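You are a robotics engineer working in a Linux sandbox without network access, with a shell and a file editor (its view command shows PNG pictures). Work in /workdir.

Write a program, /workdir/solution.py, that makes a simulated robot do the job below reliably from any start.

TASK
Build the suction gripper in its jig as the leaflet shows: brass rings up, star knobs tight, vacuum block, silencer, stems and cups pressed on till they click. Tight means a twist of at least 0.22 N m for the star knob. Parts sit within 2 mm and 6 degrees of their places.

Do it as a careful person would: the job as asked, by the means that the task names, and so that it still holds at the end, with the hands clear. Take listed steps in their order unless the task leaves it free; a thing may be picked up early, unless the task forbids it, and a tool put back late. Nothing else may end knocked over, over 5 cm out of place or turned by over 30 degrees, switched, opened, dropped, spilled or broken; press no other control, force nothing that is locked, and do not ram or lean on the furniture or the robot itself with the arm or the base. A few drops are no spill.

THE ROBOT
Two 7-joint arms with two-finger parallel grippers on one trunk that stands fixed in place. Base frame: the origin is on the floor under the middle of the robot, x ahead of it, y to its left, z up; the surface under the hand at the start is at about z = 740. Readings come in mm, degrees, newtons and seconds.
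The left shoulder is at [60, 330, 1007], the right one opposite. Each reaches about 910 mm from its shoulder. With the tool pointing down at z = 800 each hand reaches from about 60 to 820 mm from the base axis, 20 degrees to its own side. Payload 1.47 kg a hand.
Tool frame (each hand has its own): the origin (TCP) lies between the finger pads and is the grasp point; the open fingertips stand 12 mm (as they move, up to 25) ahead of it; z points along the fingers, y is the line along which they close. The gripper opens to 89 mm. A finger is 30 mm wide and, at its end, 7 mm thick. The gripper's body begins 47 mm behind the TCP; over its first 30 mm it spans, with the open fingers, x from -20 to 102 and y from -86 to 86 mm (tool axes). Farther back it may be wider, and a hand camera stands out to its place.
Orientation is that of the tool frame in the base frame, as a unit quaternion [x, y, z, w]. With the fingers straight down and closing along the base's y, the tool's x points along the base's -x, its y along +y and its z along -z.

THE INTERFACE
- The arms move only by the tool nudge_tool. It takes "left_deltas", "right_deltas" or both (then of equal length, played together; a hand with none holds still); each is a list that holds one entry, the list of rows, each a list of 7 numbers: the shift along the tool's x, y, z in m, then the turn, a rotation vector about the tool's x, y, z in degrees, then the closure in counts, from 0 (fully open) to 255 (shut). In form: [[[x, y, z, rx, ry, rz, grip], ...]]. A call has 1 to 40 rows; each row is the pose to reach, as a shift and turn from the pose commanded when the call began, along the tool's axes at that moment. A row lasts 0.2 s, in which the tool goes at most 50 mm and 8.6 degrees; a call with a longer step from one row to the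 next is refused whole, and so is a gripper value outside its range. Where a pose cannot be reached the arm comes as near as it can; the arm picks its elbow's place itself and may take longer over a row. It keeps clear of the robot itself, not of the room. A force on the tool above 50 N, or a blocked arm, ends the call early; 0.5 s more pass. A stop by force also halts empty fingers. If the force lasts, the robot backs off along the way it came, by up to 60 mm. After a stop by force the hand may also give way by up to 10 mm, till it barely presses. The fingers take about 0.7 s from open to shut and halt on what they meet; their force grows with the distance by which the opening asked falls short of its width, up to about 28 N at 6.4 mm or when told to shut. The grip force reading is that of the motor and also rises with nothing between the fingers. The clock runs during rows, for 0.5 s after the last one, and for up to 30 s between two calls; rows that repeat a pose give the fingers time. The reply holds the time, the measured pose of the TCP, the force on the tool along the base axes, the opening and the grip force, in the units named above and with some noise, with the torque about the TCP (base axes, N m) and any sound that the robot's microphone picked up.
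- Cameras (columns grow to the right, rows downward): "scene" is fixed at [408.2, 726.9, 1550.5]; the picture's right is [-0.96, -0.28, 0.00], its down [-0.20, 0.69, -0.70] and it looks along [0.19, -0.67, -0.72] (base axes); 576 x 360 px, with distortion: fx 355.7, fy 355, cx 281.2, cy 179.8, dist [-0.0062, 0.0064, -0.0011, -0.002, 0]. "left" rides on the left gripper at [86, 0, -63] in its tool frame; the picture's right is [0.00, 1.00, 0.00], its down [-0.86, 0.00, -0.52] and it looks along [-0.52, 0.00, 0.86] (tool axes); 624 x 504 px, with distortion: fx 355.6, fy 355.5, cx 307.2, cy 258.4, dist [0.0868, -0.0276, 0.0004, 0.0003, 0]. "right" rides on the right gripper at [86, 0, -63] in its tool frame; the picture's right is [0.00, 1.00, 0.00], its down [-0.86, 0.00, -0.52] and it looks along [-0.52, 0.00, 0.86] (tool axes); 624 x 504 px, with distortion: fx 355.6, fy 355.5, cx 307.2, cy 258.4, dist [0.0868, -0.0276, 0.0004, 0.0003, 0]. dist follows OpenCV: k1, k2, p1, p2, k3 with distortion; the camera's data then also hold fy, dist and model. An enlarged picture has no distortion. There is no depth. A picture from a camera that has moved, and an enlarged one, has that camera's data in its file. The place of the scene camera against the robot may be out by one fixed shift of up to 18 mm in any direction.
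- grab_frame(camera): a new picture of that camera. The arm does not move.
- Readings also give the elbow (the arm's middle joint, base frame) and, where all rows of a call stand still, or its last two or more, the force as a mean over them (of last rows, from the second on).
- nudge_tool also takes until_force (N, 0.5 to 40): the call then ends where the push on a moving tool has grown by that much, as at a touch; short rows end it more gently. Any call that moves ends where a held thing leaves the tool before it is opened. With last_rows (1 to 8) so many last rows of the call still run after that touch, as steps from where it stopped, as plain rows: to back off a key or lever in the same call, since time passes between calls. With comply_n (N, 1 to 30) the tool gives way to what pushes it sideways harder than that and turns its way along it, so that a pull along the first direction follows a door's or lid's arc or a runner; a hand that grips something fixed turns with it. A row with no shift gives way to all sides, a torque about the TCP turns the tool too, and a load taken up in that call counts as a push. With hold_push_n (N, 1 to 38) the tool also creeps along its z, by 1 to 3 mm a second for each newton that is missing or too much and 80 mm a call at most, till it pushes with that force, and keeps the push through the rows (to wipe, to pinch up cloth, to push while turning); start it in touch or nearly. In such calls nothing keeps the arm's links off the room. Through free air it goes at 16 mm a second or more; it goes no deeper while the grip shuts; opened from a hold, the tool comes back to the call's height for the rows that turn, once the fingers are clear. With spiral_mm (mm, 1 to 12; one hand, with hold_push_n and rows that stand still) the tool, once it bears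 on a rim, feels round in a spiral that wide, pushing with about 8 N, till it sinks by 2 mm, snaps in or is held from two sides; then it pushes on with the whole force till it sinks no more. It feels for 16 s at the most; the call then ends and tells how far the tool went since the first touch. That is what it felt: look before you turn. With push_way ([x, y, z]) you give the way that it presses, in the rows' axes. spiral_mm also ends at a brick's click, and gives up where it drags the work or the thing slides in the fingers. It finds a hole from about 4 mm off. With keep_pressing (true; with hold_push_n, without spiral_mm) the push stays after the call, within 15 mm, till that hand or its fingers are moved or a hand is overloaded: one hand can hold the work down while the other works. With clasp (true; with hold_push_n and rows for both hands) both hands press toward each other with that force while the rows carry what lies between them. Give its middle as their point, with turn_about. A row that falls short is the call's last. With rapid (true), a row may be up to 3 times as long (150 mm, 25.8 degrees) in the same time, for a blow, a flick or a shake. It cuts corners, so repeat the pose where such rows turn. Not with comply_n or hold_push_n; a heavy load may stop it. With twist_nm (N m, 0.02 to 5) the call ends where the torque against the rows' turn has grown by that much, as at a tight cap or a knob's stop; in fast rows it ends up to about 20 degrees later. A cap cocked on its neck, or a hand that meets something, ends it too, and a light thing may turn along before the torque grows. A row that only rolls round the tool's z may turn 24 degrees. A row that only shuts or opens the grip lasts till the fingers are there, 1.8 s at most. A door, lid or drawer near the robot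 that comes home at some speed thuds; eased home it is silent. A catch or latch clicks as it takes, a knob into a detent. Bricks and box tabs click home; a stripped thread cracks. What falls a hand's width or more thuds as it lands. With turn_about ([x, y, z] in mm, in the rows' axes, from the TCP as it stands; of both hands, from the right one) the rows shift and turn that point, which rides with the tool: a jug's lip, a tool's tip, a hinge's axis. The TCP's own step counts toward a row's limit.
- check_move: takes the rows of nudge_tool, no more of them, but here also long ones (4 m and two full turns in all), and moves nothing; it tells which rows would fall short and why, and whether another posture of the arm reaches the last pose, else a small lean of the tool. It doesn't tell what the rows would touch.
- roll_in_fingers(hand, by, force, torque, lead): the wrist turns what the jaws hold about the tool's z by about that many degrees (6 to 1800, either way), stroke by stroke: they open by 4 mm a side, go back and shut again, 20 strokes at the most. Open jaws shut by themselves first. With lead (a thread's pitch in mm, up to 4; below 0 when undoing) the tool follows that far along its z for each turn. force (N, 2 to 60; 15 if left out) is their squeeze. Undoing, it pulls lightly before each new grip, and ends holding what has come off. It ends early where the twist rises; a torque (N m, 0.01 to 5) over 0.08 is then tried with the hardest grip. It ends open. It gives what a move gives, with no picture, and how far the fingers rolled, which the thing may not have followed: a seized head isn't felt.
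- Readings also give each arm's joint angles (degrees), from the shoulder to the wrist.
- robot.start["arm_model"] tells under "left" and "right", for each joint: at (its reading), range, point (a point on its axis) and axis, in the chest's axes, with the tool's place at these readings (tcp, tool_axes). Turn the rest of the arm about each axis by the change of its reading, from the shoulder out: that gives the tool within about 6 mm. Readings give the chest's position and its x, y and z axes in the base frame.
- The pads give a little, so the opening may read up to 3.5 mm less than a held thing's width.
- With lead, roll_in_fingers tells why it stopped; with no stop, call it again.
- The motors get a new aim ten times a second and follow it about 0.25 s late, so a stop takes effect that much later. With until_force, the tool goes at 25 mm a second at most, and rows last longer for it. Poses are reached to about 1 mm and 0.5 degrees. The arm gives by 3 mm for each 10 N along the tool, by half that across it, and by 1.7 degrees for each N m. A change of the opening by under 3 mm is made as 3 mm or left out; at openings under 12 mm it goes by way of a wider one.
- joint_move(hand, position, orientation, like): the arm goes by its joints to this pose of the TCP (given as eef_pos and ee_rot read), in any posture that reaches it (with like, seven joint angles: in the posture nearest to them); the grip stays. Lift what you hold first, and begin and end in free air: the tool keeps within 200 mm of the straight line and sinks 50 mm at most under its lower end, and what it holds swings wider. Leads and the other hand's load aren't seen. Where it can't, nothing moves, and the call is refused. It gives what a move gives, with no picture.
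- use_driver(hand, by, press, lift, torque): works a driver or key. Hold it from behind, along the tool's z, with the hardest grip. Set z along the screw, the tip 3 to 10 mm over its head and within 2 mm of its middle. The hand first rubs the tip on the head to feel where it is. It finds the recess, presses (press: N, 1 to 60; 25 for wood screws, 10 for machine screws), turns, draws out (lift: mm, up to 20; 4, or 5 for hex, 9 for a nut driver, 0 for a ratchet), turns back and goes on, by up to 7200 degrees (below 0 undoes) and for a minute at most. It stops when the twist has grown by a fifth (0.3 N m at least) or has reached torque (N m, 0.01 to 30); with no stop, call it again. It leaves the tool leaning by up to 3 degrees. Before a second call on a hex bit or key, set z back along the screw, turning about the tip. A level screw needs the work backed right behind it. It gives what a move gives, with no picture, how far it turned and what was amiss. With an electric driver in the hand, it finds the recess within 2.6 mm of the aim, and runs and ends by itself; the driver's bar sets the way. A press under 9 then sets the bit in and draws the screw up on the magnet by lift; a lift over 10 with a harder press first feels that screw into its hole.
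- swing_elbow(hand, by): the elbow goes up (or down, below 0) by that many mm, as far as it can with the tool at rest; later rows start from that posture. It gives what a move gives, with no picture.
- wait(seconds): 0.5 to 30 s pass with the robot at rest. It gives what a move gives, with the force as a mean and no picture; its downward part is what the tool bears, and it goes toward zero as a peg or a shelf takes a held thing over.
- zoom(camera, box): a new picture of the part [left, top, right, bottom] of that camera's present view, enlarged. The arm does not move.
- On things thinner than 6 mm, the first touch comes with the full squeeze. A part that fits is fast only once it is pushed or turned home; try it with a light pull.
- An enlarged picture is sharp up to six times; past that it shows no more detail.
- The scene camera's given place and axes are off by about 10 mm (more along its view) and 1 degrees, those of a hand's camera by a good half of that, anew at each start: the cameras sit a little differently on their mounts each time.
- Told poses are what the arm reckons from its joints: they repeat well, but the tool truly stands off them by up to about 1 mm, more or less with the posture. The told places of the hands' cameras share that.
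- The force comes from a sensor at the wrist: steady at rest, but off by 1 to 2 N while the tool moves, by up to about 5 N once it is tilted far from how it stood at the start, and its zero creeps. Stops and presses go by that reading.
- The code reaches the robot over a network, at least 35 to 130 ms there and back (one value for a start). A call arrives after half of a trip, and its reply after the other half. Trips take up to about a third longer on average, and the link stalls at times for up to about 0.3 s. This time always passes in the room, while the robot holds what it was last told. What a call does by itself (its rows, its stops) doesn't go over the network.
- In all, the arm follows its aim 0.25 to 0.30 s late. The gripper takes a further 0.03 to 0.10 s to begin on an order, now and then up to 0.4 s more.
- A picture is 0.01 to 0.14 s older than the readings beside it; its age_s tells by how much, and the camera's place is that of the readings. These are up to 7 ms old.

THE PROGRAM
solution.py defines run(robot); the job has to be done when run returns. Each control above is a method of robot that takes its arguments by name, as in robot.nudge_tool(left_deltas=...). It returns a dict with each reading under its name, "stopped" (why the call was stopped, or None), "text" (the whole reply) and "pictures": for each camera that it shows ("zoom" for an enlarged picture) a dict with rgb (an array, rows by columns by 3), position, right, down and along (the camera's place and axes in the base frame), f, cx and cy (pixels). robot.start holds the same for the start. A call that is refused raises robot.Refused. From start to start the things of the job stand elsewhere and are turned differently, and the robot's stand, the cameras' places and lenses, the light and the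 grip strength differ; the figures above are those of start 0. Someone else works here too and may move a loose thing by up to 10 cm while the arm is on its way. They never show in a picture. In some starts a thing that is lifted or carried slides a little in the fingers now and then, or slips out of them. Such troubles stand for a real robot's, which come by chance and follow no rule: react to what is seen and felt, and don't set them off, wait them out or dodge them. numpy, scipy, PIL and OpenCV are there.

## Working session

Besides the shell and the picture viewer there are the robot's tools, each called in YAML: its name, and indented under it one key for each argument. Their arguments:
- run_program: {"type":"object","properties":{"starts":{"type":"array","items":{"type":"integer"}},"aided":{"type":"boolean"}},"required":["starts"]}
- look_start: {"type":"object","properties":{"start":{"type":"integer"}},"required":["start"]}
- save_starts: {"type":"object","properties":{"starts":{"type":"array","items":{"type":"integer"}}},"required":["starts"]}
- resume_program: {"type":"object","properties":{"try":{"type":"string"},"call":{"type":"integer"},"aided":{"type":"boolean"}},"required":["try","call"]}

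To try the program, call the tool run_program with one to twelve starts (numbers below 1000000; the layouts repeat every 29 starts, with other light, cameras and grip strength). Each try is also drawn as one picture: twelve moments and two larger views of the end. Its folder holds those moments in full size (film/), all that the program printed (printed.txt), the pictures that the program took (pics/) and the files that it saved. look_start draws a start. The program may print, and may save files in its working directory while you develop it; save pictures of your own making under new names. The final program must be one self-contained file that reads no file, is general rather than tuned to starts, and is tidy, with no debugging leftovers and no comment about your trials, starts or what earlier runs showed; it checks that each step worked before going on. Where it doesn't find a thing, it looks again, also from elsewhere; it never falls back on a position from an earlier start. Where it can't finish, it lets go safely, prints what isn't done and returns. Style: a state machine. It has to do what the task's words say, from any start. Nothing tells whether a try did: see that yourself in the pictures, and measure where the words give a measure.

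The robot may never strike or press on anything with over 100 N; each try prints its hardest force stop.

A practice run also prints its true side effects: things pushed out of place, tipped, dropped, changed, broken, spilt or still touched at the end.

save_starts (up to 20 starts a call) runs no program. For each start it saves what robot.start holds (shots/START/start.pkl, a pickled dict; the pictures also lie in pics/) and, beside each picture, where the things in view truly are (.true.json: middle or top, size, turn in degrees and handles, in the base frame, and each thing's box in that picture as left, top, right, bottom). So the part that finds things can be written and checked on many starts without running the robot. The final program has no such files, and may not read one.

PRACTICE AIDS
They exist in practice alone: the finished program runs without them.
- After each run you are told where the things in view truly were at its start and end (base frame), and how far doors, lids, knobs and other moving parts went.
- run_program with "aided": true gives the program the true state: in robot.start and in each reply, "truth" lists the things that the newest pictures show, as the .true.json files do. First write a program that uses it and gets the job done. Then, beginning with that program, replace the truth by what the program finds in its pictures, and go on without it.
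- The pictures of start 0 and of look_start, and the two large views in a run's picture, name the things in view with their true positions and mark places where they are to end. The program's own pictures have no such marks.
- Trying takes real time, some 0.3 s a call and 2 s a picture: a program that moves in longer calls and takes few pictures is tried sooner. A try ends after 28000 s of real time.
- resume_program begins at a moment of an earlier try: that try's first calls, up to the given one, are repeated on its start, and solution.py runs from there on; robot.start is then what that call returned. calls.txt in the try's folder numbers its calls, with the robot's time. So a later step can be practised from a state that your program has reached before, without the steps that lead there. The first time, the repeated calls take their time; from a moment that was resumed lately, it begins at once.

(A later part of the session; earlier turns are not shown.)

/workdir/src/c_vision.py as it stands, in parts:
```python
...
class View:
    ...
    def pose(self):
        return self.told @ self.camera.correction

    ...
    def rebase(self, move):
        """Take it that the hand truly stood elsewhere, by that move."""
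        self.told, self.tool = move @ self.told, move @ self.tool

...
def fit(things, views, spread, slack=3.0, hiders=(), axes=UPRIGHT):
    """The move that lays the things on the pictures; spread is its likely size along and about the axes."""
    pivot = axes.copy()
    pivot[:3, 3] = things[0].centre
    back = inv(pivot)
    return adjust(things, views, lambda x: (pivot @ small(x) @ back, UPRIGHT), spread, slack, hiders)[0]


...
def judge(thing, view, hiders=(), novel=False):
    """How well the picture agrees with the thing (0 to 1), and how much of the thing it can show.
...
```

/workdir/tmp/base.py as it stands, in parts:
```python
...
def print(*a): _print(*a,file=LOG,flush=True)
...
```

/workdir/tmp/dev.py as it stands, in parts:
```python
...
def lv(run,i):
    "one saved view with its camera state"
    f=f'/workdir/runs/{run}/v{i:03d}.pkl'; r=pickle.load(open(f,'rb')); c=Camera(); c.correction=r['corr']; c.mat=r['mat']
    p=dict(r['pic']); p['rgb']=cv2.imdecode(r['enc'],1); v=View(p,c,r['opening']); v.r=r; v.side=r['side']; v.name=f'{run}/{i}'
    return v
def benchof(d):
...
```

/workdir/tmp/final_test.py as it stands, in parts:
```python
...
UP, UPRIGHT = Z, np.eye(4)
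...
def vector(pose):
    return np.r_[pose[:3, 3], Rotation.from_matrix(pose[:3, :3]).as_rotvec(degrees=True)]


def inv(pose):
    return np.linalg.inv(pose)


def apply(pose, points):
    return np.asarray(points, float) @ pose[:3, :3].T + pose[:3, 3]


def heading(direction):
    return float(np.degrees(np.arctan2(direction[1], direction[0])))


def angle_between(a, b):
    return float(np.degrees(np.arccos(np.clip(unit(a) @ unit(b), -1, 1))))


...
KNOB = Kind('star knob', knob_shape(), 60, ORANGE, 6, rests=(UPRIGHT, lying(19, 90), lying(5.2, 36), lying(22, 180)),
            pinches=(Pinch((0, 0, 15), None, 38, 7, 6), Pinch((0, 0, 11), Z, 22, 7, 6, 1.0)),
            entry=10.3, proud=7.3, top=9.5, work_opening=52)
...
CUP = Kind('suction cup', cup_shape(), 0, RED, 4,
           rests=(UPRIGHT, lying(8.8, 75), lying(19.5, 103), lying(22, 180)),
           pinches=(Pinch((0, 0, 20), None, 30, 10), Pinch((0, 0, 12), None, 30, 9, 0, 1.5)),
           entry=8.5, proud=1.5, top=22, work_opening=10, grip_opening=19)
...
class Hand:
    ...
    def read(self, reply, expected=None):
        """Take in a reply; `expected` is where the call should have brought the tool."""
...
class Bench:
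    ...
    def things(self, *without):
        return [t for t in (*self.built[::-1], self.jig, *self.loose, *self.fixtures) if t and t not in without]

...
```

```bash
cd /workdir && sed -n 226,304p src/c_vision.py; sed -n 396,460p src/f_plan.py; cat > tmp/tu.py <<'E'
exec(open('/workdir/tmp/dev.py').read())
import sys
for run in sys.argv[1:]:
    run=os.path.basename(run)
    n=len(glob.glob(f'/workdir/runs/{run}/v*.pkl'))
    V=[lv(run,n-2),lv(run,n-1)]
    B=benchof(V[0].r['bench'])
    if not all(s.done for s in B.seats): print(run,'undone'); continue
    drift=fit([B.jig],V,(1.5,1.5,1.5,.25,.25,.25),3.0,B.built)
    for v in V: v.rebase(inv(drift))
    J=B.jig.pose; out=[]
    for s in B.seats:
        s.part.pose[:2,3]=(J@s.pose)[:2,3]
        if s.kind.keyed: s.part.pose[:3,:3]=(J@s.pose)[:3,:3]
    mv=fit(B.built,V,(1.5,1.5,.001,.001,.001,1),3.0,[B.jig])
    print(run,'tilt %.0f'%angle_between(V[0].pose[:3,2],-UP),'jig',J[:2,3].round(1),'%.2f'%heading(J[:,0]),'q %.2f'%judge(B.jig,V[1],B.built)[0],'rigid',(apply(mv,J[:3,3])-J[:3,3])[:2].round(1),'%.2f'%vector(mv)[5])
    for s in B.seats: s.part.pose=mv@s.part.pose
    for s in B.seats:
        if s.kind in (KNOB,CUP):
            p=fit([s.part],V,(1,1,.001,.001,.001,5 if s.kind is KNOB else .001),2.0,B.things(s.part))@s.part.pose
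            out.append(f"{s.pose[:2,3].astype(int)}{(p-J@s.pose)[:2,3].round(1)}")
    print('    ',' '.join(out))
E
python3 tmp/tu.py runs/048_*
```

```text
def visible_edges(view, thing, hiders):
    points, tangents = thing.shape.edges(apply(inv(thing.pose), view.eye))
    seen = view.shows(apply(thing.pose, points), hiders) if len(points) else np.zeros(0, bool)
    return points[seen], tangents[seen], seen.mean() if len(points) else 0.0


def adjust(things, views, model, spread, slack, hiders=()):
    """Fit the parameters x of model(x) -> (move of the things, move of the camera) to the pictures' edges."""
    spread = np.asarray(spread, float)
    x = np.zeros(len(spread))
    for stage, reach_mm in enumerate(slack * np.array([1, 0.7, 0.5, 0.35, 0.25, 0.15, 0.1])):
        moves = [model(x + 1e-3 * e) for e in [0 * x, *np.eye(len(x))]]
        residuals, slopes, scales = [], [], []
        for view, thing in itertools.product(views, things):
            placed = [inv(view.pose @ camera) @ move @ thing.pose for move, camera in moves]
            if stage in (0, 3):
                others = [Thing(t.kind, moves[0][0] @ t.pose) for t in things if t is not thing] + list(hiders)
                view.tracked[thing] = visible_edges(view, Thing(thing.kind, view.pose @ placed[0]), others)
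            points, tangents, _ = view.tracked[thing]
            if len(points) < 5:
                continue
            reach = max(1.2, reach_mm * view.focal[0] / np.linalg.norm(apply(placed[0], points).mean(0)))
            normals, targets, _, weights = match_edges(view, placed[0], points, tangents, reach)
            errors = np.array([dot(view.pixels(apply(p, points)) - targets, normals) * weights for p in placed])
            residuals.append(errors[0])
            slopes.append((errors[1:] - errors[0]).T / 1e-3)
            scales.append(np.full(len(points), max(reach / 2.5, 0.6)))
        if not residuals:
            break
        r, jacobian, scale = np.concatenate(residuals), np.vstack(slopes), np.concatenate(scales)
        step = np.zeros(len(x))
        for _ in range(6):
            w = 0.25 / (scale ** 2 + (r + jacobian @ step) ** 2)
            step = -np.linalg.solve(jacobian.T @ (jacobian * w[:, None]) + np.diag(spread ** -2.0),
                                    jacobian.T @ (w * r) + x / spread ** 2)
        x = x + step
    for view in views:
        view.tracked.clear()
    return model(x)


def fit(things, views, spread, slack=3.0, hiders=(), axes=UPRIGHT):
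    """The move that lays the things on the pictures; spread is its likely size along and about the axes."""
    pivot = axes.copy()
    pivot[:3, 3] = things[0].centre
    back = inv(pivot)
    return adjust(things, views, lambda x: (pivot @ small(x) @ back, UPRIGHT), spread, slack, hiders)[0]


def unexplained(view, points, known):
    """Which points lie, in the picture, clear of the edges of the known things."""
    edges = [apply(t.pose, visible_edges(view, t, [o for o in known if o is not t])[0]) for t in known]
    rays = unit(np.vstack([view.eye + UP, *edges]) - view.eye)
    return KDTree(rays).query(unit(points - view.eye))[0] * np.linalg.norm(points - view.eye, axis=1) > 2.5


def judge(thing, view, hiders=(), novel=False):
    """How well the picture agrees with the thing (0 to 1), and how much of the thing it can show.

    With `novel`, edges that may as well be those of the hiders do not count.
    """
    points, tangents, share = visible_edges(view, thing, hiders)
    if novel:
        keep = unexplained(view, apply(thing.pose, points), hiders)
        points, tangents, share = points[keep], tangents[keep], share * keep.sum() / max(len(keep), 1)
    if len(points) < 8:
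        return 0.0, 0.0
    placed = inv(view.pose) @ thing.pose
    tolerance = max(1.0, 0.5 * view.scale(thing.centre))
    _, _, offsets, weights = match_edges(view, placed, points, tangents, tolerance)
    quality = np.mean((np.abs(offsets) < tolerance) * np.minimum(2 * weights, 1))
    skin, colours = visible_skin(thing.shape, inv(placed)[:3, 3], 60)
    seen = view.shows(apply(thing.pose, skin), hiders) if len(skin) else np.zeros(0, bool)
    if seen.sum() > 3:
        rgb = 255 * view.sample(view.pixels(apply(placed, skin[seen]))[None]) ** 2
        quality *= min(1.0, np.mean(view.colours(rgb) & colours[seen] > 0) / 0.8)
    return float(quality), share

        return None

    def from_above(self, point, width, part):
        """The best hand and pose for bringing the fingertips, `width` apart, straight down on a point of a part."""
        things, fingers = self.obstacles(part), gripper_shape(round(width))
        options = []
        for hand in self.hands:
            outward, stops = unit((point - SHOULDER[hand.side]) * [1, 1, 0]), []
            for leans, roll in itertools.product(LEANS, range(0, 360, 15)):
                back = turn(z=roll) @ shift(z=-fingertip(width))
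                pose, high = (pointing(point, np.radians(lean) * outward - UP, outward) @ back for lean in leans)
                stops.append(Stop(leans[0] + leans[1] / 6, pose, raised(high, 42), raised(pose, 8)))
            stop = next(self.workable(hand, stops, things, lambda s: crowding(fingers, s.pose, things, 1.0)), None)
            options.append((stop, hand))
        return best_of(options)

    def viewpoint(self, point, distance, used=()):
        """The best hand and pose for a picture of a point, from a direction unlike the used ones."""
        things, fingers, stops = self.obstacles(), gripper_shape(89), []
        for slant, azimuth in [(0, 0), *itertools.product((18, 36), range(0, 360, 45))]:
            way = apply(turn(z=azimuth) @ turn(y=slant), UP)
            cost = slant / 30 + sum(3 * max(0, 1 - angle_between(way, other) / 30) for other in used)
            cost += 3 * any(t.hides(point[None], point + distance * way)[0] for t in things)
            for roll in range(0, 360, 45):
                pose = pointing(point + distance * way, -way, apply(turn(z=roll), X)) @ inv(MOUNT)
                stops.append(Stop(cost, pose, pose, pose))

        def check(stop):
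            return 0.0 if min(gaps(fingers, stop.pose, things, 40), default=40) > 30 else np.inf

        return best_of([(next(self.workable(hand, stops, things, check), None), hand) for hand in self.hands])

    def route(self, hand, goal):
        """The postures through which the arm gets to the goal posture without meeting anything."""
        things = self.bench.things()
        other = next(h for h in self.hands if h is not hand)
        others = [hand_at(other.pose, other.opening)]
        if other.held:
            others.append(Thing(other.held.kind, other.pose @ other.held.offset))
        bodies = [(gripper_shape(round(hand.opening)), UPRIGHT)]
        if hand.held:
            bodies.append((hand.held.kind.shape, hand.held.offset))

        def room(joints):
            tool = arm_frames(hand.side, joints)[0]
            placed = [(shape, tool @ offset) for shape, offset in bodies]
            nearest = [min((gap for body in placed for gap in gaps(*body, group, 20)), default=20)
                       for group in (things, others)]
            lowest = min(headroom(*body) for body in placed)
            return np.minimum([link_gap(hand.side, joints, things) + 15, lowest - 10, *nearest], 20)

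        def clear(a, b):
            steps = spaced(0, 1, 3 / max(np.abs(b - a).max(), 1))
            return all((room(a + (b - a) * k) > margins).all() for k in steps)

        margins = np.minimum(room(hand.joints), room(goal)) - 4
        for first, middle, last in RISES:
            start, end = lifted(hand.side, hand.joints, first), lifted(hand.side, goal, last)
            between = lifted(hand.side, (start + end) / 2, middle)
            vias = [via for via, rise in ((start, first), (between, middle), (end, last)) if rise]
            if all(clear(a, b) for a, b in zip([hand.joints, *vias], [*vias, goal])):
                return [*vias, goal]
        raise Unreachable('no free way for the arm')
048_start44 tilt 0 jig [521.1 -99.3] 0.24 q 0.93 rigid [0.1 0. ] -0.35
     [  0 -85][-0.6 -0.3] [ 0 85][0.5 0.3] [ 70 -85][-0.8 -0.2] [70 85][ 0.7 -0.5] [-70 -85][-0.4  0.1] [-70  85][0.4 0.4]
048_start45 tilt 1 jig [ 519.1 -100.4] 0.01 q 0.97 rigid [ 0.1 -0.1] 0.11
     [  0 -85][ 0.3 -0.5] [ 0 85][0.  0.2] [ 70 -85][0.3 0.1] [70 85][-0.2 -0.2] [-70 -85][-0.1 -0.7] [-70  85][-0.6  0.2]
048_start46 tilt 1 jig [471.1 -50.9] -0.06 q 0.96 rigid [0.2 0.1] -0.23
     [  0 -85][-0.3 -0.3] [ 0 85][0.5 0.4] [ 70 -85][-0.  0.] [70 85][ 0.9 -0.3] [-70 -85][-0.4 -0.2] [-70  85][0.5 0.9]
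048_start47 tilt 1 jig [570.    1.2] -0.14 q 0.96 rigid [-0.2 -0.1] -0.47
     [  0 -85][-0.9 -0.5] [ 0 85][1.1 0.2] [ 70 -85][-1.1 -0.6] [70 85][ 0.8 -0.2] [-70 -85][-1.4 -0. ] [-70  85][0.3 0.6]
048_start48 tilt 1 jig [569.3 -49.9] 0.03 q 0.98 rigid [-0.3 -0.1] 0.29
     [  0 -85][ 0.4 -0.3] [ 0 85][-0.5 -0. ] [ 70 -85][-0.1  0.1] [70 85][-0.7  0.4] [-70 -85][-0.4 -0.5] [-70  85][-0.9 -0.8]
048_start49 tilt 1 jig [470.8 -50.5] -0.13 q 0.93 rigid [0.  0.1] 0.36
     [  0 -85][ 0.7 -0.3] [ 0 85][-0.8  0.3] [ 70 -85][ 1.3 -1. ] [70 85][-0.8 -0.1] [-70 -85][1.2 0.4] [-70  85][-1.2  0. ]
048_start50 tilt 0 jig [570.2 -50.7] 0.09 q 0.94 rigid [-0.3  0.1] -0.10
     [  0 -85][ 0.  -0.4] [ 0 85][-0.4  0.2] [ 70 -85][-0.3 -0.7] [70 85][-0.7 -0.5] [-70 -85][-0.5  0.2] [-70  85][-1.   0.6]
```

```bash
cd /workdir && sed -i 's/print(.    .,. ..join(out))/print("      worst %.1f"%max(worst))/; s/J=B.jig.pose; out=\[\]/J=B.jig.pose; out=[]; worst=[]/; s/^            out.append(/            worst.append(np.hypot(*(p-J@s.pose)[:2,3])); out.append(/' tmp/tu.py && python3 tmp/tu.py runs/029_* runs/036_* runs/038_* runs/041_* runs/047_* 2>&1 | paste -sd' ' | sed 's/ \(0[0-9][0-9]_start\)/\n\1/g' | cut -c1-120
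```

```text
029_start23 tilt 1 jig [470.8  -0.9] -0.01 q 0.91 rigid [-0.2  0.2] -0.50       worst 1.6
029_start24 undone
029_start25 tilt 1 jig [569.7 -48.8] 0.07 q 0.93 rigid [ 0.  -0.1] -0.69       worst 2.0
029_start26 tilt 0 jig [570.3 -50.4] 0.20 q 0.97 rigid [ 0.3 -0.1] -0.50       worst 1.6
029_start27 tilt 0 jig [520.4  -0.1] 0.04 q 0.93 rigid [ 0.  -0.3] -0.13       worst 0.9
029_start28 tilt 1 jig [570.3  50.6] 0.16 q 0.97 rigid [ 0.  -0.2] -0.58       worst 1.6
029_start41 tilt 0 jig [620.3  99.9] -0.06 q 0.95 rigid [-0.  -0.1] -0.31       worst 1.2
036_start29 tilt 0 jig [621.1  -0.3] 0.15 q 0.95 rigid [ 0.2 -0.1] -0.39       worst 1.1
036_start30 tilt 0 jig [469.7  49.9] 0.14 q 0.94 rigid [-0.1  0. ] -0.42       worst 1.1
036_start31 tilt 1 jig [468.9 -49.3] 0.03 q 0.96 rigid [ 0.3 -0.1] -0.15       worst 0.7
036_start32 undone
036_start33 tilt 0 jig [468.6 -99.9] 0.13 q 0.96 rigid [ 0.3 -0. ] -0.45       worst 1.4
036_start34 tilt 0 jig [569.2  48.7] -0.33 q 0.94 rigid [ 0.2 -0.3] 0.02       worst 0.6
036_start35 tilt 1 jig [570.5 -50.5] 0.05 q 0.95 rigid [ 0.2 -0.1] -0.56       worst 1.5
038_start36 tilt 0 jig [570.1   1. ] 0.12 q 0.95 rigid [-0.1 -0.1] -0.32       worst 1.2
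038_start37 tilt 1 jig [569.6 -48.4] 0.10 q 0.94 rigid [-0.1 -0.2] 0.00       worst 1.0
038_start38 undone
038_start39 tilt 0 jig [520.8 -49.3] 0.09 q 0.94 rigid [ 0.4 -0. ] -0.41       worst 1.5
038_start40 tilt 1 jig [518.6 -50.6] -0.01 q 0.96 rigid [0.3 0.1] -0.51       worst 1.6
038_start42 tilt 1 jig [571.4  -1. ] -0.03 q 0.94 rigid [0.2 0.3] -0.47       worst 1.4
038_start43 undone
041_start1 tilt 0 jig [470.   49.8] 0.22 q 0.94 rigid [ 0.  -0.3] -0.03       worst 1.1
041_start2 undone
041_start3 undone
041_start4 undone
041_start5 tilt 0 jig [570.   50.6] 0.10 q 0.95 rigid [ 0.1 -0.1] 0.05       worst 0.6
041_start6 tilt 0 jig [569.4 -49.9] -0.02 q 0.94 rigid [-0.1 -0.1] -0.35       worst 1.2
047_start10 undone
047_start11 tilt 0 jig [521.1 -48.1] 0.12 q 0.96 rigid [ 0.2 -0. ] -0.41       worst 1.2
047_start12 tilt 0 jig [619.5 100.2] -0.03 q 0.93 rigid [-0.1 -0.2] -0.26       worst 1.0
047_start7 tilt 1 jig [570.2  -0.3] 0.06 q 0.92 rigid [ 0.1 -0. ] -0.49       worst 1.7
047_start8 undone
047_start9 undone
```

```bash
cd /workdir && sed -n 388,412p runs/048_start46/log.txt | cut -c1-250; grep -n "STATE pick" runs/048_start46/log.txt | grep stem | cut -c1-200
```

```text
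STATE pick t=714.2 call 272 real=1043 cpu=86 rss=383 cup stem r at [585. -28. 748.] q 0.83 tilt 0 w 16/28 sw 0 cost 2.0 least 1.0 -> seat [ 541. -137.  792.] tilt 92 op 28 sw 0 cost 0.2
    723.6 #273 l drive [ 338.2  560.3 1051.7] err [-0.8  0.3  0.1] F [ 0.  -0.4 -0.1] op 0.0 J [-50 -40  -2 146  28  57 -64] 
    726.0 #274 r drive [583.7 -12.8 835.1] err [-0.4  1.4 -1.3] F [ 0.2  0.2 -0.1] op 0.0 J [ 31  36   0  89   0  56 -61] 
    727.4 #275 r move_fingers [584.6 -13.9 836.8] err [ 0.6 -0.   0.7] F [ 0.  -0.4  0.2] op 28.1 J [ 31  35   0  90   0  55 -61] 
      view 82 right 
      view 83 right zoom
  CONFIRM cup stem  q 0.77 moved 1.7  | cup stem  q 0.82 moved 3.2 
    729.8 #278 r grasp [584.7 -16.1 821.2] err [-0.  -0.3 -0.3] F [-0.2 -0.3  0.4] op 28.1 J [ 31  36   0  91   0  53 -61] 
    732.7 #279 r grasp [584.6 -16.2 766.3] err [-0.1 -0.3 -0.2] F [-0.1 -0.4  0.2] op 28.1 J [ 31  41   0  92   0  46 -61] 
    733.9 #280 r move_fingers [584.6 -16.2 766.4] err [-0.1 -0.3 -0. ] F [-0.3 -0.4  0.3] op 0.0 J [ 31  41   0  92   0  46 -61] 
SETBACK Setback('the fingers did not close on the part as they should')
STATE recover t=733.9 call 280 real=1059 cpu=88 rss=383 Setback('the fingers did not close on the part as they should')
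    735.1 #281 r move_fingers [584.6 -16.2 766.4] err [-0.1 -0.2 -0. ] F [-0.3 -0.4  0.4] op 12.1 J [ 31  41   0  92   0  46 -61] 
    736.6 #282 r recover [584.7 -16.2 806.4] err [ 0.  -0.1 -0. ] F [ 0.  -0.4  0.2] op 12.1 J [ 30  38   1  91   0  51 -61] 
STATE search t=736.6 call 282 real=1061 cpu=88 rss=383 
    738.2 #283 r drive [ 585.   -69.9 1001.8] err [ 0.3 -0.7  0.2] F [-0.3 -0.4  0.4] op 12.1 J [ 16  14   1  99  34  62 -89] 
      view 84 right 
      view 85 right zoom
  CONFIRM 
      view 86 right zoom
      view 87 right zoom
      view 88 right zoom
  FOUND {} ncer:0.82 lock:1.00 knob:0.96 knob:0.99  arm:0.82  arm:0.96 beam:0.93 jig:0.87  cup:0.80  cup:0.71  cup:0.69  cup:0.80 stem:0.82 stem:0.67 stem:0.81 stem:0.78 rack:4.74 bin:1.18 flet:2.59
STATE choose t=738.2 call 288 real=1091 cpu=104 rss=383 
STATE pick t=738.2 call 288 real=1097 cpu=110 rss=383 cup stem r at [ 400. -297.  749.] q 0.67 tilt 0 w 16/28 sw 0 cost 2.2 least 1.0 -> seat [ 541. -137.  792.] tilt 92 op 28 sw 0 cost 0.2
93:STATE pick t=110.5 call 69 real=261 cpu=53 rss=383 cup stem l at [596.  19. 749.] q 0.72 tilt 0 w 18/30 sw 0 cost 1.7 least 1.0 -> SPOT [521. 220. 750.] tilt 0 op 30 sw 0 cost 2.2
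388:STATE pick t=714.2 call 272 real=1043 cpu=86 rss=383 cup stem r at [585. -28. 748.] q 0.83 tilt 0 w 16/28 sw 0 cost 2.0 least 1.0 -> seat [ 541. -137.  792.] tilt 92 op 28 sw 0 cost 0.2
412:STATE pick t=738.2 call 288 real=1097 cpu=110 rss=383 cup stem r at [ 400. -297.  749.] q 0.67 tilt 0 w 16/28 sw 0 cost 2.2 least 1.0 -> seat [ 541. -137.  792.] tilt 92 op 28 sw 0 cost 0.2
468:STATE pick t=811.0 call 327 real=1173 cpu=120 rss=383 cup stem l at [ 594. -107.  749.] q 0.82 tilt 0 w 18/30 sw 0 cost 0.8 least 1.0 -> seat [540.  34. 792.] tilt 92 op 30 sw 0 cost 1.3
528:STATE pick t=873.2 call 370 real=1250 cpu=125 rss=383 cup stem l at [540. 236. 749.] q 0.81 tilt 0 w 18/30 sw 0 cost 0.8 least 1.0 -> seat [ 401. -137.  792.] tilt 92 op 30 sw 40 cost 1.7
598:STATE pick t=937.0 call 420 real=1330 cpu=129 rss=383 cup stem l at [566.  37. 749.] q 0.78 tilt 45 w 16/28 sw 0 cost 6.1 least 1.0 -> seat [400.  34. 792.] tilt 47 op 28 sw 0 cost 0.1
```

```bash
cd /workdir && sed -n 1,396p src/f_plan.py
```

```text
# ------------------------------------------------------------------ planning

STANDOFF, LIFT = 70.0, 55.0
ROOMY, LINK_RADIUS, SHOULDER_RADIUS = 7.0, 58.0, 122.0
SWIVELS = np.array([0, 20, -15, 40])
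TILTS = (0, -10, 10, -20, 20, -32, 32, -45, 45)
STEEP_TILTS = (-58, 58)
LEANS = ((0, 0), (0, 4), (0, 8), (2, 8), (4, 8))
RISES = ((0, 0, 0), (0, 0, 60), (60, 0, 0), (70, 0, 70), (150, 0, 150), (0, 200, 0), (70, 200, 70), (280, 0, 280),
         (150, 200, 150), (70, 350, 70), (280, 300, 280))
TRUNK = Thing(Kind('trunk', Shape([(-150, 125, -400, 400, 0, 330, 0)], grain=25.0)), shift(z=TABLE))


class Grip(Enum):
    """How a part is taken: with room to spare, steeply or with the fingers brushing things, or just anyhow."""
    EASY = auto()
    CRAMPED = auto()
    ANYHOW = auto()


@dataclass(eq=False)
class Stop:
    """A tool pose at which the fingers go between `opening` and `width`, on a part `span` wide at `target`.

    The tool comes from `before` and goes on to `after`, with the elbow at `swivel` and at least `least` of room.
    """
    cost: float
    pose: np.ndarray
    before: np.ndarray
    after: np.ndarray
    width: float = 0.0
    span: float = 0.0
    target: np.ndarray = None
    opening: float = 0.0
    swivel: float = 0.0
    least: float = 0.0


@dataclass(eq=False)
class Carry:
    """A part's way from where it lies to its seat, or else to a better spot or to the other hand's carry."""
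    hand: Hand
    part: Thing
    take: Stop
    leave: Stop
    seat: Seat = None
    sequel: object = None

    @property
    def cost(self):
        return self.take.cost + self.leave.cost


def hand_at(pose, opening):
    return Thing(Kind('hand', gripper_shape(round(opening))), pose)


def gaps(shape, pose, things, limit):
    """The gap between a shape at a pose and each thing that is near it, up to the limit."""
    points, back = apply(pose, shape.skin), inv(pose)
    low, high = points.min(0) - limit, points.max(0) + limit
    for thing in things:
        if np.linalg.norm(np.clip(thing.centre, low, high) - thing.centre) < thing.shape.radius:
            theirs, ours = apply(thing.pose, thing.shape.skin), apply(inv(thing.pose), points)
            theirs = apply(back, theirs[within(theirs, low, high)])
            ours = ours[within(ours, thing.shape.bounds[0] - limit, thing.shape.bounds[1] + limit)]
            yield min(shape.distance(theirs).min(initial=limit), thing.shape.distance(ours).min(initial=limit))


def crowding(shape, pose, things, least):
    """What it costs that things are close to a shape at a pose; infinite if one is closer than `least`."""
    cost = 0.0
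    for gap in gaps(shape, pose, things, ROOMY):
        if gap < least:
            return np.inf
        cost += (ROOMY - gap) ** 2 / 20
    return cost


def passes(shape, poses, things, least):
    """Whether a shape keeps `least` from the things at all the poses."""
    return all(crowding(shape, pose, things, least) < np.inf for pose in poses)


def headroom(shape, pose):
    return apply(pose, shape.skin)[:, 2].min() - TABLE


def landed(kind, pose):
    """A part as it lies once it is let go at a pose."""
    return Thing(kind, raised(pose, -headroom(kind.shape, pose)))


def link_gap(side, joints, things):
    """The least gap between the forearm and the bench, the things on it or the other arm's shoulder."""
    _, elbow, wrist = arm_frames(side, joints)
    points = np.vstack([elbow, spaced(elbow, wrist, 50), wrist])
    near = [t for t in things if np.linalg.norm(points - t.centre, axis=1).min() < t.shape.radius + 90]
    distances = [t.distance(points).min() for t in near if t is not TRUNK]
    shoulder = np.hypot(*(wrist - SHOULDER[side] * [1, -1, 1])[:2]) - SHOULDER_RADIUS
    return min([points[:, 2].min() - TABLE, shoulder, *distances]) - LINK_RADIUS


def reach(side, paths):
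    """For each path of tool poses: the best swivel of the elbow, and what the strain costs (infinite: out of reach)."""
    costs = []
    for swivel in SWIVELS:
        joints, room = solve_arm(side, paths, swivel)
        room = room.reshape(paths.shape[:2]).min(1)
        smooth = np.abs(np.diff(joints.reshape(*paths.shape[:2], 7), axis=1)).max((1, 2), initial=0) < 50
        costs.append(np.where((room > 3) & smooth, np.maximum(20 - room, 0) / 10 + abs(swivel) / 100, np.inf))
    return SWIVELS[np.argmin(costs, axis=0)], np.min(costs, axis=0)


def any_diameter(part):
    """Pinches across a part in every level direction; it may turn as the fingers close."""
    skin, back = apply(part.pose, part.shape.skin), inv(part.pose)
    for axis in (apply(turn(z=angle), X) for angle in range(0, 180, 15)):
        along = (skin - part.centre) @ axis
        centre = part.centre + axis * (along.min() + along.max()) / 2
        yield Pinch(apply(back, centre), back[:3, :3] @ axis, np.ptp(along), 9, 2, np.ptp(along) / 25)


def grasps(part, grip):
    """All the ways to set the fingers on a part."""
    axes_of, standing = part.pose[:3, :3], abs(part.pose[2, 2]) > 0.9
    tilts, shortfalls = (TILTS, (0,)) if grip is Grip.EASY else (TILTS + STEEP_TILTS, (0, 4, 9))
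    for pinch in any_diameter(part) if grip is Grip.ANYHOW else part.kind.pinches:
        centre = apply(part.pose, pinch.centre)
        if pinch.axis is not None:
            axes = [axes_of @ pinch.axis]
        elif standing:
            axes = [axes_of @ apply(turn(z=a), Y) for a in range(0, 180, 15)]
        else:
            axes = [unit(np.cross(UP, axes_of[:, 2]))]
        width = 14 if grip is Grip.ANYHOW else pinch.width
        width = part.kind.grip_opening + 4 if part.kind.grip_opening else width
        for axis, sign, tilt in itertools.product([a for a in axes if abs(a[2]) < 0.75], SIDES, tilts):
            pose = pointing(centre, axis * axis[2] - UP, np.cross(UP, sign * axis)) @ turn(y=tilt)
            floor = max(centre[2] - pinch.depth - 6 * (not standing), TABLE + 1.5 + abs(axis[2]) * (width / 2 + 7))
            for offset, short in itertools.product((0, -6, 6, -12, 12), shortfalls):
                inset = (centre[2] + offset * pose[2, 0] - 15 * abs(pose[2, 0]) - floor) / -pose[2, 2] - short
                if inset + pinch.face > 3:
                    tool = pose @ shift(offset, 0, inset - fingertip(width))
                    cost = pinch.cost + abs(tilt) / 20 + abs(offset) / 15 + max(0, 6 - inset - pinch.face) / 3
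                    cost += short / 10 + 2 * axis[2] ** 2
                    yield Stop(cost, tool, tool @ shift(z=-STANDOFF), raised(tool, LIFT), width, pinch.width, part.pose)


def lifted(side, joints, height):
    """The posture near the given one that holds the tool higher."""
    if not height:
        return joints
    goal = raised(arm_frames(side, joints)[0], height)
    low, high = JOINT_LOW + [3, 3, 3, 41, 3, 3, 3], JOINT_HIGH - 3

    def errors(angles):
        return np.r_[vector(inv(goal) @ arm_frames(side, angles)[0]) * [1, 1, 1, 2, 2, 2], 0.3 * (angles - joints)]

    return least_squares(errors, np.clip(joints, low + 0.1, high - 0.1), bounds=(low, high), xtol=1e-3).x


def best_of(options):
    """The cheapest (stop, hand); a parked hand counts as dearer."""
    return min(options, key=lambda option: option[0].cost + 0.6 * option[1].parked if option[0] else np.inf)


class Planner:
    """Chooses grasps, places and ways that the arms can reach without meeting anything."""

    def __init__(self, bench, hands):
        self.bench, self.hands = bench, hands
        self.failed, self.laid = [], []

    def workable(self, hand, stops, things, check):
        """The stops that are in reach and pass the check, the cheapest first; check(stop) is the cost of its room."""
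        if not stops:
            return
        swivels, strains = reach(hand.side, np.array([(s.before, s.pose, s.after) for s in stops]))
        poses = np.array([stop.pose for stop in stops])
        for pose in self.failed:
            strains += 2.0 * (np.abs((poses - pose)[:, :3] * [60, 60, 60, 1]).max((1, 2)) < 20)
        queue = sorted((stops[i].cost + strains[i], i, None) for i in np.flatnonzero(strains < np.inf))
        while queue:
            cost, i, checked = heapq.heappop(queue)
            if checked:
                yield replace(checked, cost=cost)
                continue
            stop = replace(stops[i], swivel=swivels[i])
            cost += check(stop)
            if cost < np.inf and link_gap(hand.side, solve_arm(hand.side, stop.pose, stop.swivel)[0][0], things) > 0:
                heapq.heappush(queue, (cost, i, stop))

    @staticmethod
    def finger_room(stop, part, things, least):
        """The cost of the room for the open and the shut fingers; sets how far they open."""
        shut = gripper_shape(round(stop.width))
        cost = crowding(shut, stop.pose, things, least) / 2 if headroom(shut, stop.pose) > 0.8 else np.inf
        if cost == np.inf:
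            return cost
        options = []
        for spare, extra in ((12, 0.0), (6, 0.8)):
            fingers = gripper_shape(round(stop.span + spare))
            if passes(fingers, [stop.pose], [part], 0.3):
                options.append((crowding(fingers, stop.pose, things, least) / 2 + extra, stop.span + spare))
                if options[-1][0] < 0.8:
                    break
        extra, stop.opening = min(options, default=(np.inf, 0))
        return cost + extra

    def takes(self, hand, part, things, grip=Grip.EASY):
        """The workable ways for this hand to take the part, and to lift it or else draw it out."""
        def check(stop):
            cost = self.finger_room(stop, part, things, least)
            fingers, offset = gripper_shape(round(stop.opening)), inv(stop.pose) @ part.pose
            way = [stop.pose @ shift(z=-distance) for distance in (30, STANDOFF)]
            if cost == np.inf or not passes(fingers, way, things, least):
                return np.inf
            for after in (stop.after, stop.before, *(shift(*way) @ stop.pose for way in sideways)):
                way = np.array([shift(*(after - stop.pose)[:3, 3] * k) @ stop.pose for k in (0.3, 0.6, 1)])
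                if passes(fingers, way, things, least - 1) and passes(part.shape, way @ offset, things, -1.5):
                    stop.after, stop.least = after, least
                    return cost
            return np.inf

        least, sideways = (1.0, []) if grip is Grip.EASY else (-1.5, circle(0, 0, 15, 55, 30)[0])
        return self.workable(hand, list(grasps(part, grip)), things, check)

    def still_free(self, take, pose, part):
        """Whether the fingers have room at a grasp that has been moved to the pose."""
        fingers, things = gripper_shape(round(take.opening)), self.bench.things(part)
        return min(gaps(fingers, pose, things, 1.0), default=1.0) >= take.least - 0.7

    def leaves(self, hand, kind, take, targets, things, seated):
        """The workable ways to leave a part, held as in `take`, at one of the (cost, pose) targets."""
        def check(stop):
            part = Thing(kind, stop.target)
            cost = self.finger_room(stop, part, things, 0.3)
            fingers = gripper_shape(round(stop.opening))
            if cost == np.inf or not passes(fingers, [raised(stop.pose, h) for h in (15, 40)], things, 0.3):
                return np.inf
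            return cost + (0 if seated else crowding(kind.shape, stop.target, things, 5.0))

        hold = inv(take.target) @ take.pose
        spins = [turn(z=a) for a in range(0, 360, 180 if kind.keyed else 15)]
        stops = []
        for (cost, target), spin in itertools.product(targets, spins):
            pose = target @ spin @ hold
            if abs(pose[2, 1]) < 0.2 and pose[2, 2] < (0.25 if seated else -0.45):
                above = raised(pose, LIFT + kind.entry * seated)
                stops.append(Stop(cost, pose, above, above, take.width, take.span, target @ spin))
        return self.workable(hand, stops, things, check)

    def direct(self, part, seat, things, bound=np.inf, grip=Grip.EASY):
        """The cheapest carry that brings the part straight to its seat, if one costs less than the bound."""
        best, target = None, raised(self.bench.place_of(seat), part.kind.proud)
        for hand in self.by_distance(part.centre):
            for count, take in enumerate(self.takes(hand, part, things, grip)):
                if take.cost >= bound or (best and count > 12):
                    break
                leave = next(self.leaves(hand, part.kind, take, [(0.0, target)], things, True), None)
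                if leave and take.cost + leave.cost < bound:
                    best = Carry(hand, part, take, leave, seat)
                    bound = best.cost - 0.2
        return best

    def free_spots(self, part, things, near):
        """Ways to lay the part on the mat, away from other things and close to a point, as (cost, pose)."""
        bench, kind = self.bench, part.kind
        points = grid(*(np.arange(low, high, 30) for low, high in zip(bench.mat[0] + 60, bench.mat[1] - 30)), [TABLE])
        room = np.min([t.distance(points + height * UP) for t in things + bench.future for height in (5, 55)], axis=0)
        lack = np.maximum(min(kind.shape.radius, 60) + 45 - room, 0)
        costs = lack / 10 + np.linalg.norm((points - near)[:, :2], axis=1) / 120
        targets = []
        for _ in range(10):
            i = costs.argmin()
            for (rank, rest), drop in itertools.product(enumerate(kind.rests), (0, 6, 12)):
                yaws = range(0, 360, 30) if kind.keyed or abs(rest[2, 2]) < 0.9 else [0]
                pose = resting(rest, kind.shape, TABLE + drop)
                targets += [(costs[i] + rank + drop / 2, shift(*points[i, :2]) @ turn(z=yaw) @ pose) for yaw in yaws]
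            costs[np.linalg.norm(points - points[i], axis=1) < 80] = np.inf
        return targets

    def transfer(self, part, things, seat=None, grip=Grip.EASY, further=False):
        """A carry that lays the part on a free spot.

        Given a seat, the part must get there from that spot: directly, or with `further` by one more transfer.
        """
        onward = self.transfer if further else self.direct
        targets = self.free_spots(part, things, self.bench.place_of(seat)[:3, 3] if seat else part.centre)
        targets = [(cost, pose) for cost, pose in targets if pose[2, 2] > -0.9 or further or seat is None]
        misses = 0
        for hand in self.by_distance(part.centre):
            for take in self.takes(hand, part, things, grip):
                while leave := next(self.leaves(hand, part.kind, take, targets, things, False), None):
                    moved = landed(part.kind, leave.target)
                    if seat is None or onward(part=moved, things=things, seat=seat):
                        return Carry(hand, part, take, leave)
                    misses += 1
                    if misses == 6:
                        return None
                    targets = [(cost, pose) for cost, pose in targets if abs(pose[2, 2] - moved.pose[2, 2]) > 0.1
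                               or np.hypot(*(apply(pose, part.shape.centre) - moved.centre)[:2]) > 10]
        return None

    def handing_over(self, part, seat, grip):
        """A carry that holds an overturned long part up, so that the other hand can take it the right way round."""
        if not part.kind.long or part.pose[2, 2] > 0.9:
            return None
        things, place = self.obstacles(part), self.bench.place_of(seat)
        catches = [replace(grasp, opening=grasp.span + 12) for grasp in grasps(Thing(part.kind, place), Grip.EASY)]
        for giver, taker in itertools.permutations(self.by_distance(part.centre)):
            pairs = itertools.product(itertools.islice(self.takes(giver, part, things, grip), 80), catches)
            for take, grasp in sorted(pairs, key=lambda pair: pair[0].cost + pair[1].cost)[:4000]:
                first, second = inv(part.pose) @ take.pose, inv(place) @ grasp.pose
                if abs(first[0, 3] - second[0, 3]) > 50:
                    leave = next(self.leaves(taker, part.kind, grasp, [(0.0, place)], things, True), None)
                    meeting = leave and self.meeting(giver, take, taker, grasp, things)
                    if meeting:
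                        return Carry(giver, part, take, meeting[0], sequel=Carry(taker, part, meeting[1], leave, seat))
        return None

    def meeting(self, giver, first, taker, second, things):
        """Two hands' grasps on one part, moved to where both hands reach them over the bench."""
        def moved(stop, target):
            pose = target @ inv(stop.target) @ stop.pose
            back = pose @ shift(z=-STANDOFF)
            return replace(stop, cost=target[2, 3] / 100, pose=pose, before=back, after=back, target=target)

        def check(stop):
            return crowding(gripper_shape(round(stop.opening)), stop.pose, things, ROOMY)

        one, other = moved(first, UPRIGHT), moved(second, UPRIGHT)
        if not passes(gripper_shape(round(one.opening)), [one.pose], [hand_at(other.pose, other.opening)], ROOMY):
            return None
        points = grid([self.bench.mat[0, 0] + 120], (-80, 0, 80), (TABLE + 200, TABLE + 280))
        turns = [turn(*angles) for angles in Rotation.create_group('O').as_rotvec(degrees=True)]
        targets = [shift(*point) @ turn(z=yaw) @ way for point in points for yaw in (0, 45) for way in turns]
        offers = self.workable(giver, [moved(first, target) for target in targets], things, check)
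        pairs = [(offer, catch) for offer in offers
                 for catch in self.workable(taker, [moved(second, offer.target)], things, check)]
        return min(pairs, key=lambda pair: pair[0].cost + pair[1].cost, default=None)

    def unloading(self, hand):
        """A carry that lays down the part that the hand holds."""
        part, things = Thing(hand.held.kind, hand.pose @ hand.held.offset), self.obstacles()
        take = Stop(0.0, hand.pose, hand.pose, hand.pose, hand.opening, hand.opening + 4, part.pose)
        leaves = self.leaves(hand, part.kind, take, self.free_spots(part, things, part.centre), things, False)
        return next((Carry(hand, part, take, leave) for leave in leaves), None)

    def obstacles(self, *without):
        return self.bench.things(*without) + [TRUNK]

    def by_distance(self, point):
        return sorted(self.hands, key=lambda hand: np.linalg.norm(SHOULDER[hand.side] - point))

    def next_carry(self, seat):
        """The carry that brings the seat's filling on; a part that lies on the jig or the work goes first."""
        bench, place = self.bench, self.bench.place_of(seat)[:3, 3]
        parts = sorted((p for p in bench.loose if p.kind is seat.kind), key=lambda p: np.linalg.norm(p.centre - place))
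        strays = [p for p in parts if headroom(p.shape, p.pose) > 4 or not passes(p.shape, [p.pose], [bench.jig], -0.5)]
        carries = itertools.chain(self.carries(strays, seat), self.carries([p for p in parts if p not in strays], seat))
        return next(filter(None, carries), None)

    def carries(self, parts, seat):
        """What can be done for a seat, the best first: a direct carry, a detour, or moving a neighbour away."""
        for grip in (Grip.EASY, Grip.CRAMPED):
            best = None
            for part in parts:
                best = self.direct(part, seat, self.obstacles(part), best.cost - 0.5 if best else np.inf, grip) or best
            yield best
            yield from (self.handing_over(part, seat, grip) for part in parts)
            for further, part in itertools.product((False, True), parts):
                yield self.transfer(part, self.obstacles(part), seat, grip, further)
            for part, other in itertools.product(parts, self.bench.loose):
                if other not in (part, *self.laid) and next(gaps(part.shape, part.pose, [other], 45), 45) < 45:
                    yield self.transfer(other, self.obstacles(other), None, grip)
        for grip, part in itertools.product((Grip.CRAMPED, Grip.ANYHOW), parts):
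            if part not in self.laid:
                yield self.transfer(part, self.obstacles(part), None, grip)

    def clearing(self):
        """A carry for a part that could no longer be taken once the gripper is built over it."""
        bench, future = self.bench, self.bench.future
        for part in bench.loose:
            things = self.obstacles(part)
            column = apply(part.pose, part.shape.skin) * [1, 1, 0] + (TABLE + 56) * UP
            if part.kind is not ARM and any(t.distance(column).min() < 45 for t in future):
                hand = self.by_distance(part.centre)[0]
                if next(self.takes(hand, part, things + future), Stop(np.inf, *[None] * 3)).cost > 2.5:
                    carry = self.transfer(part, things)
                    if carry:
                        return carry
        return None
```

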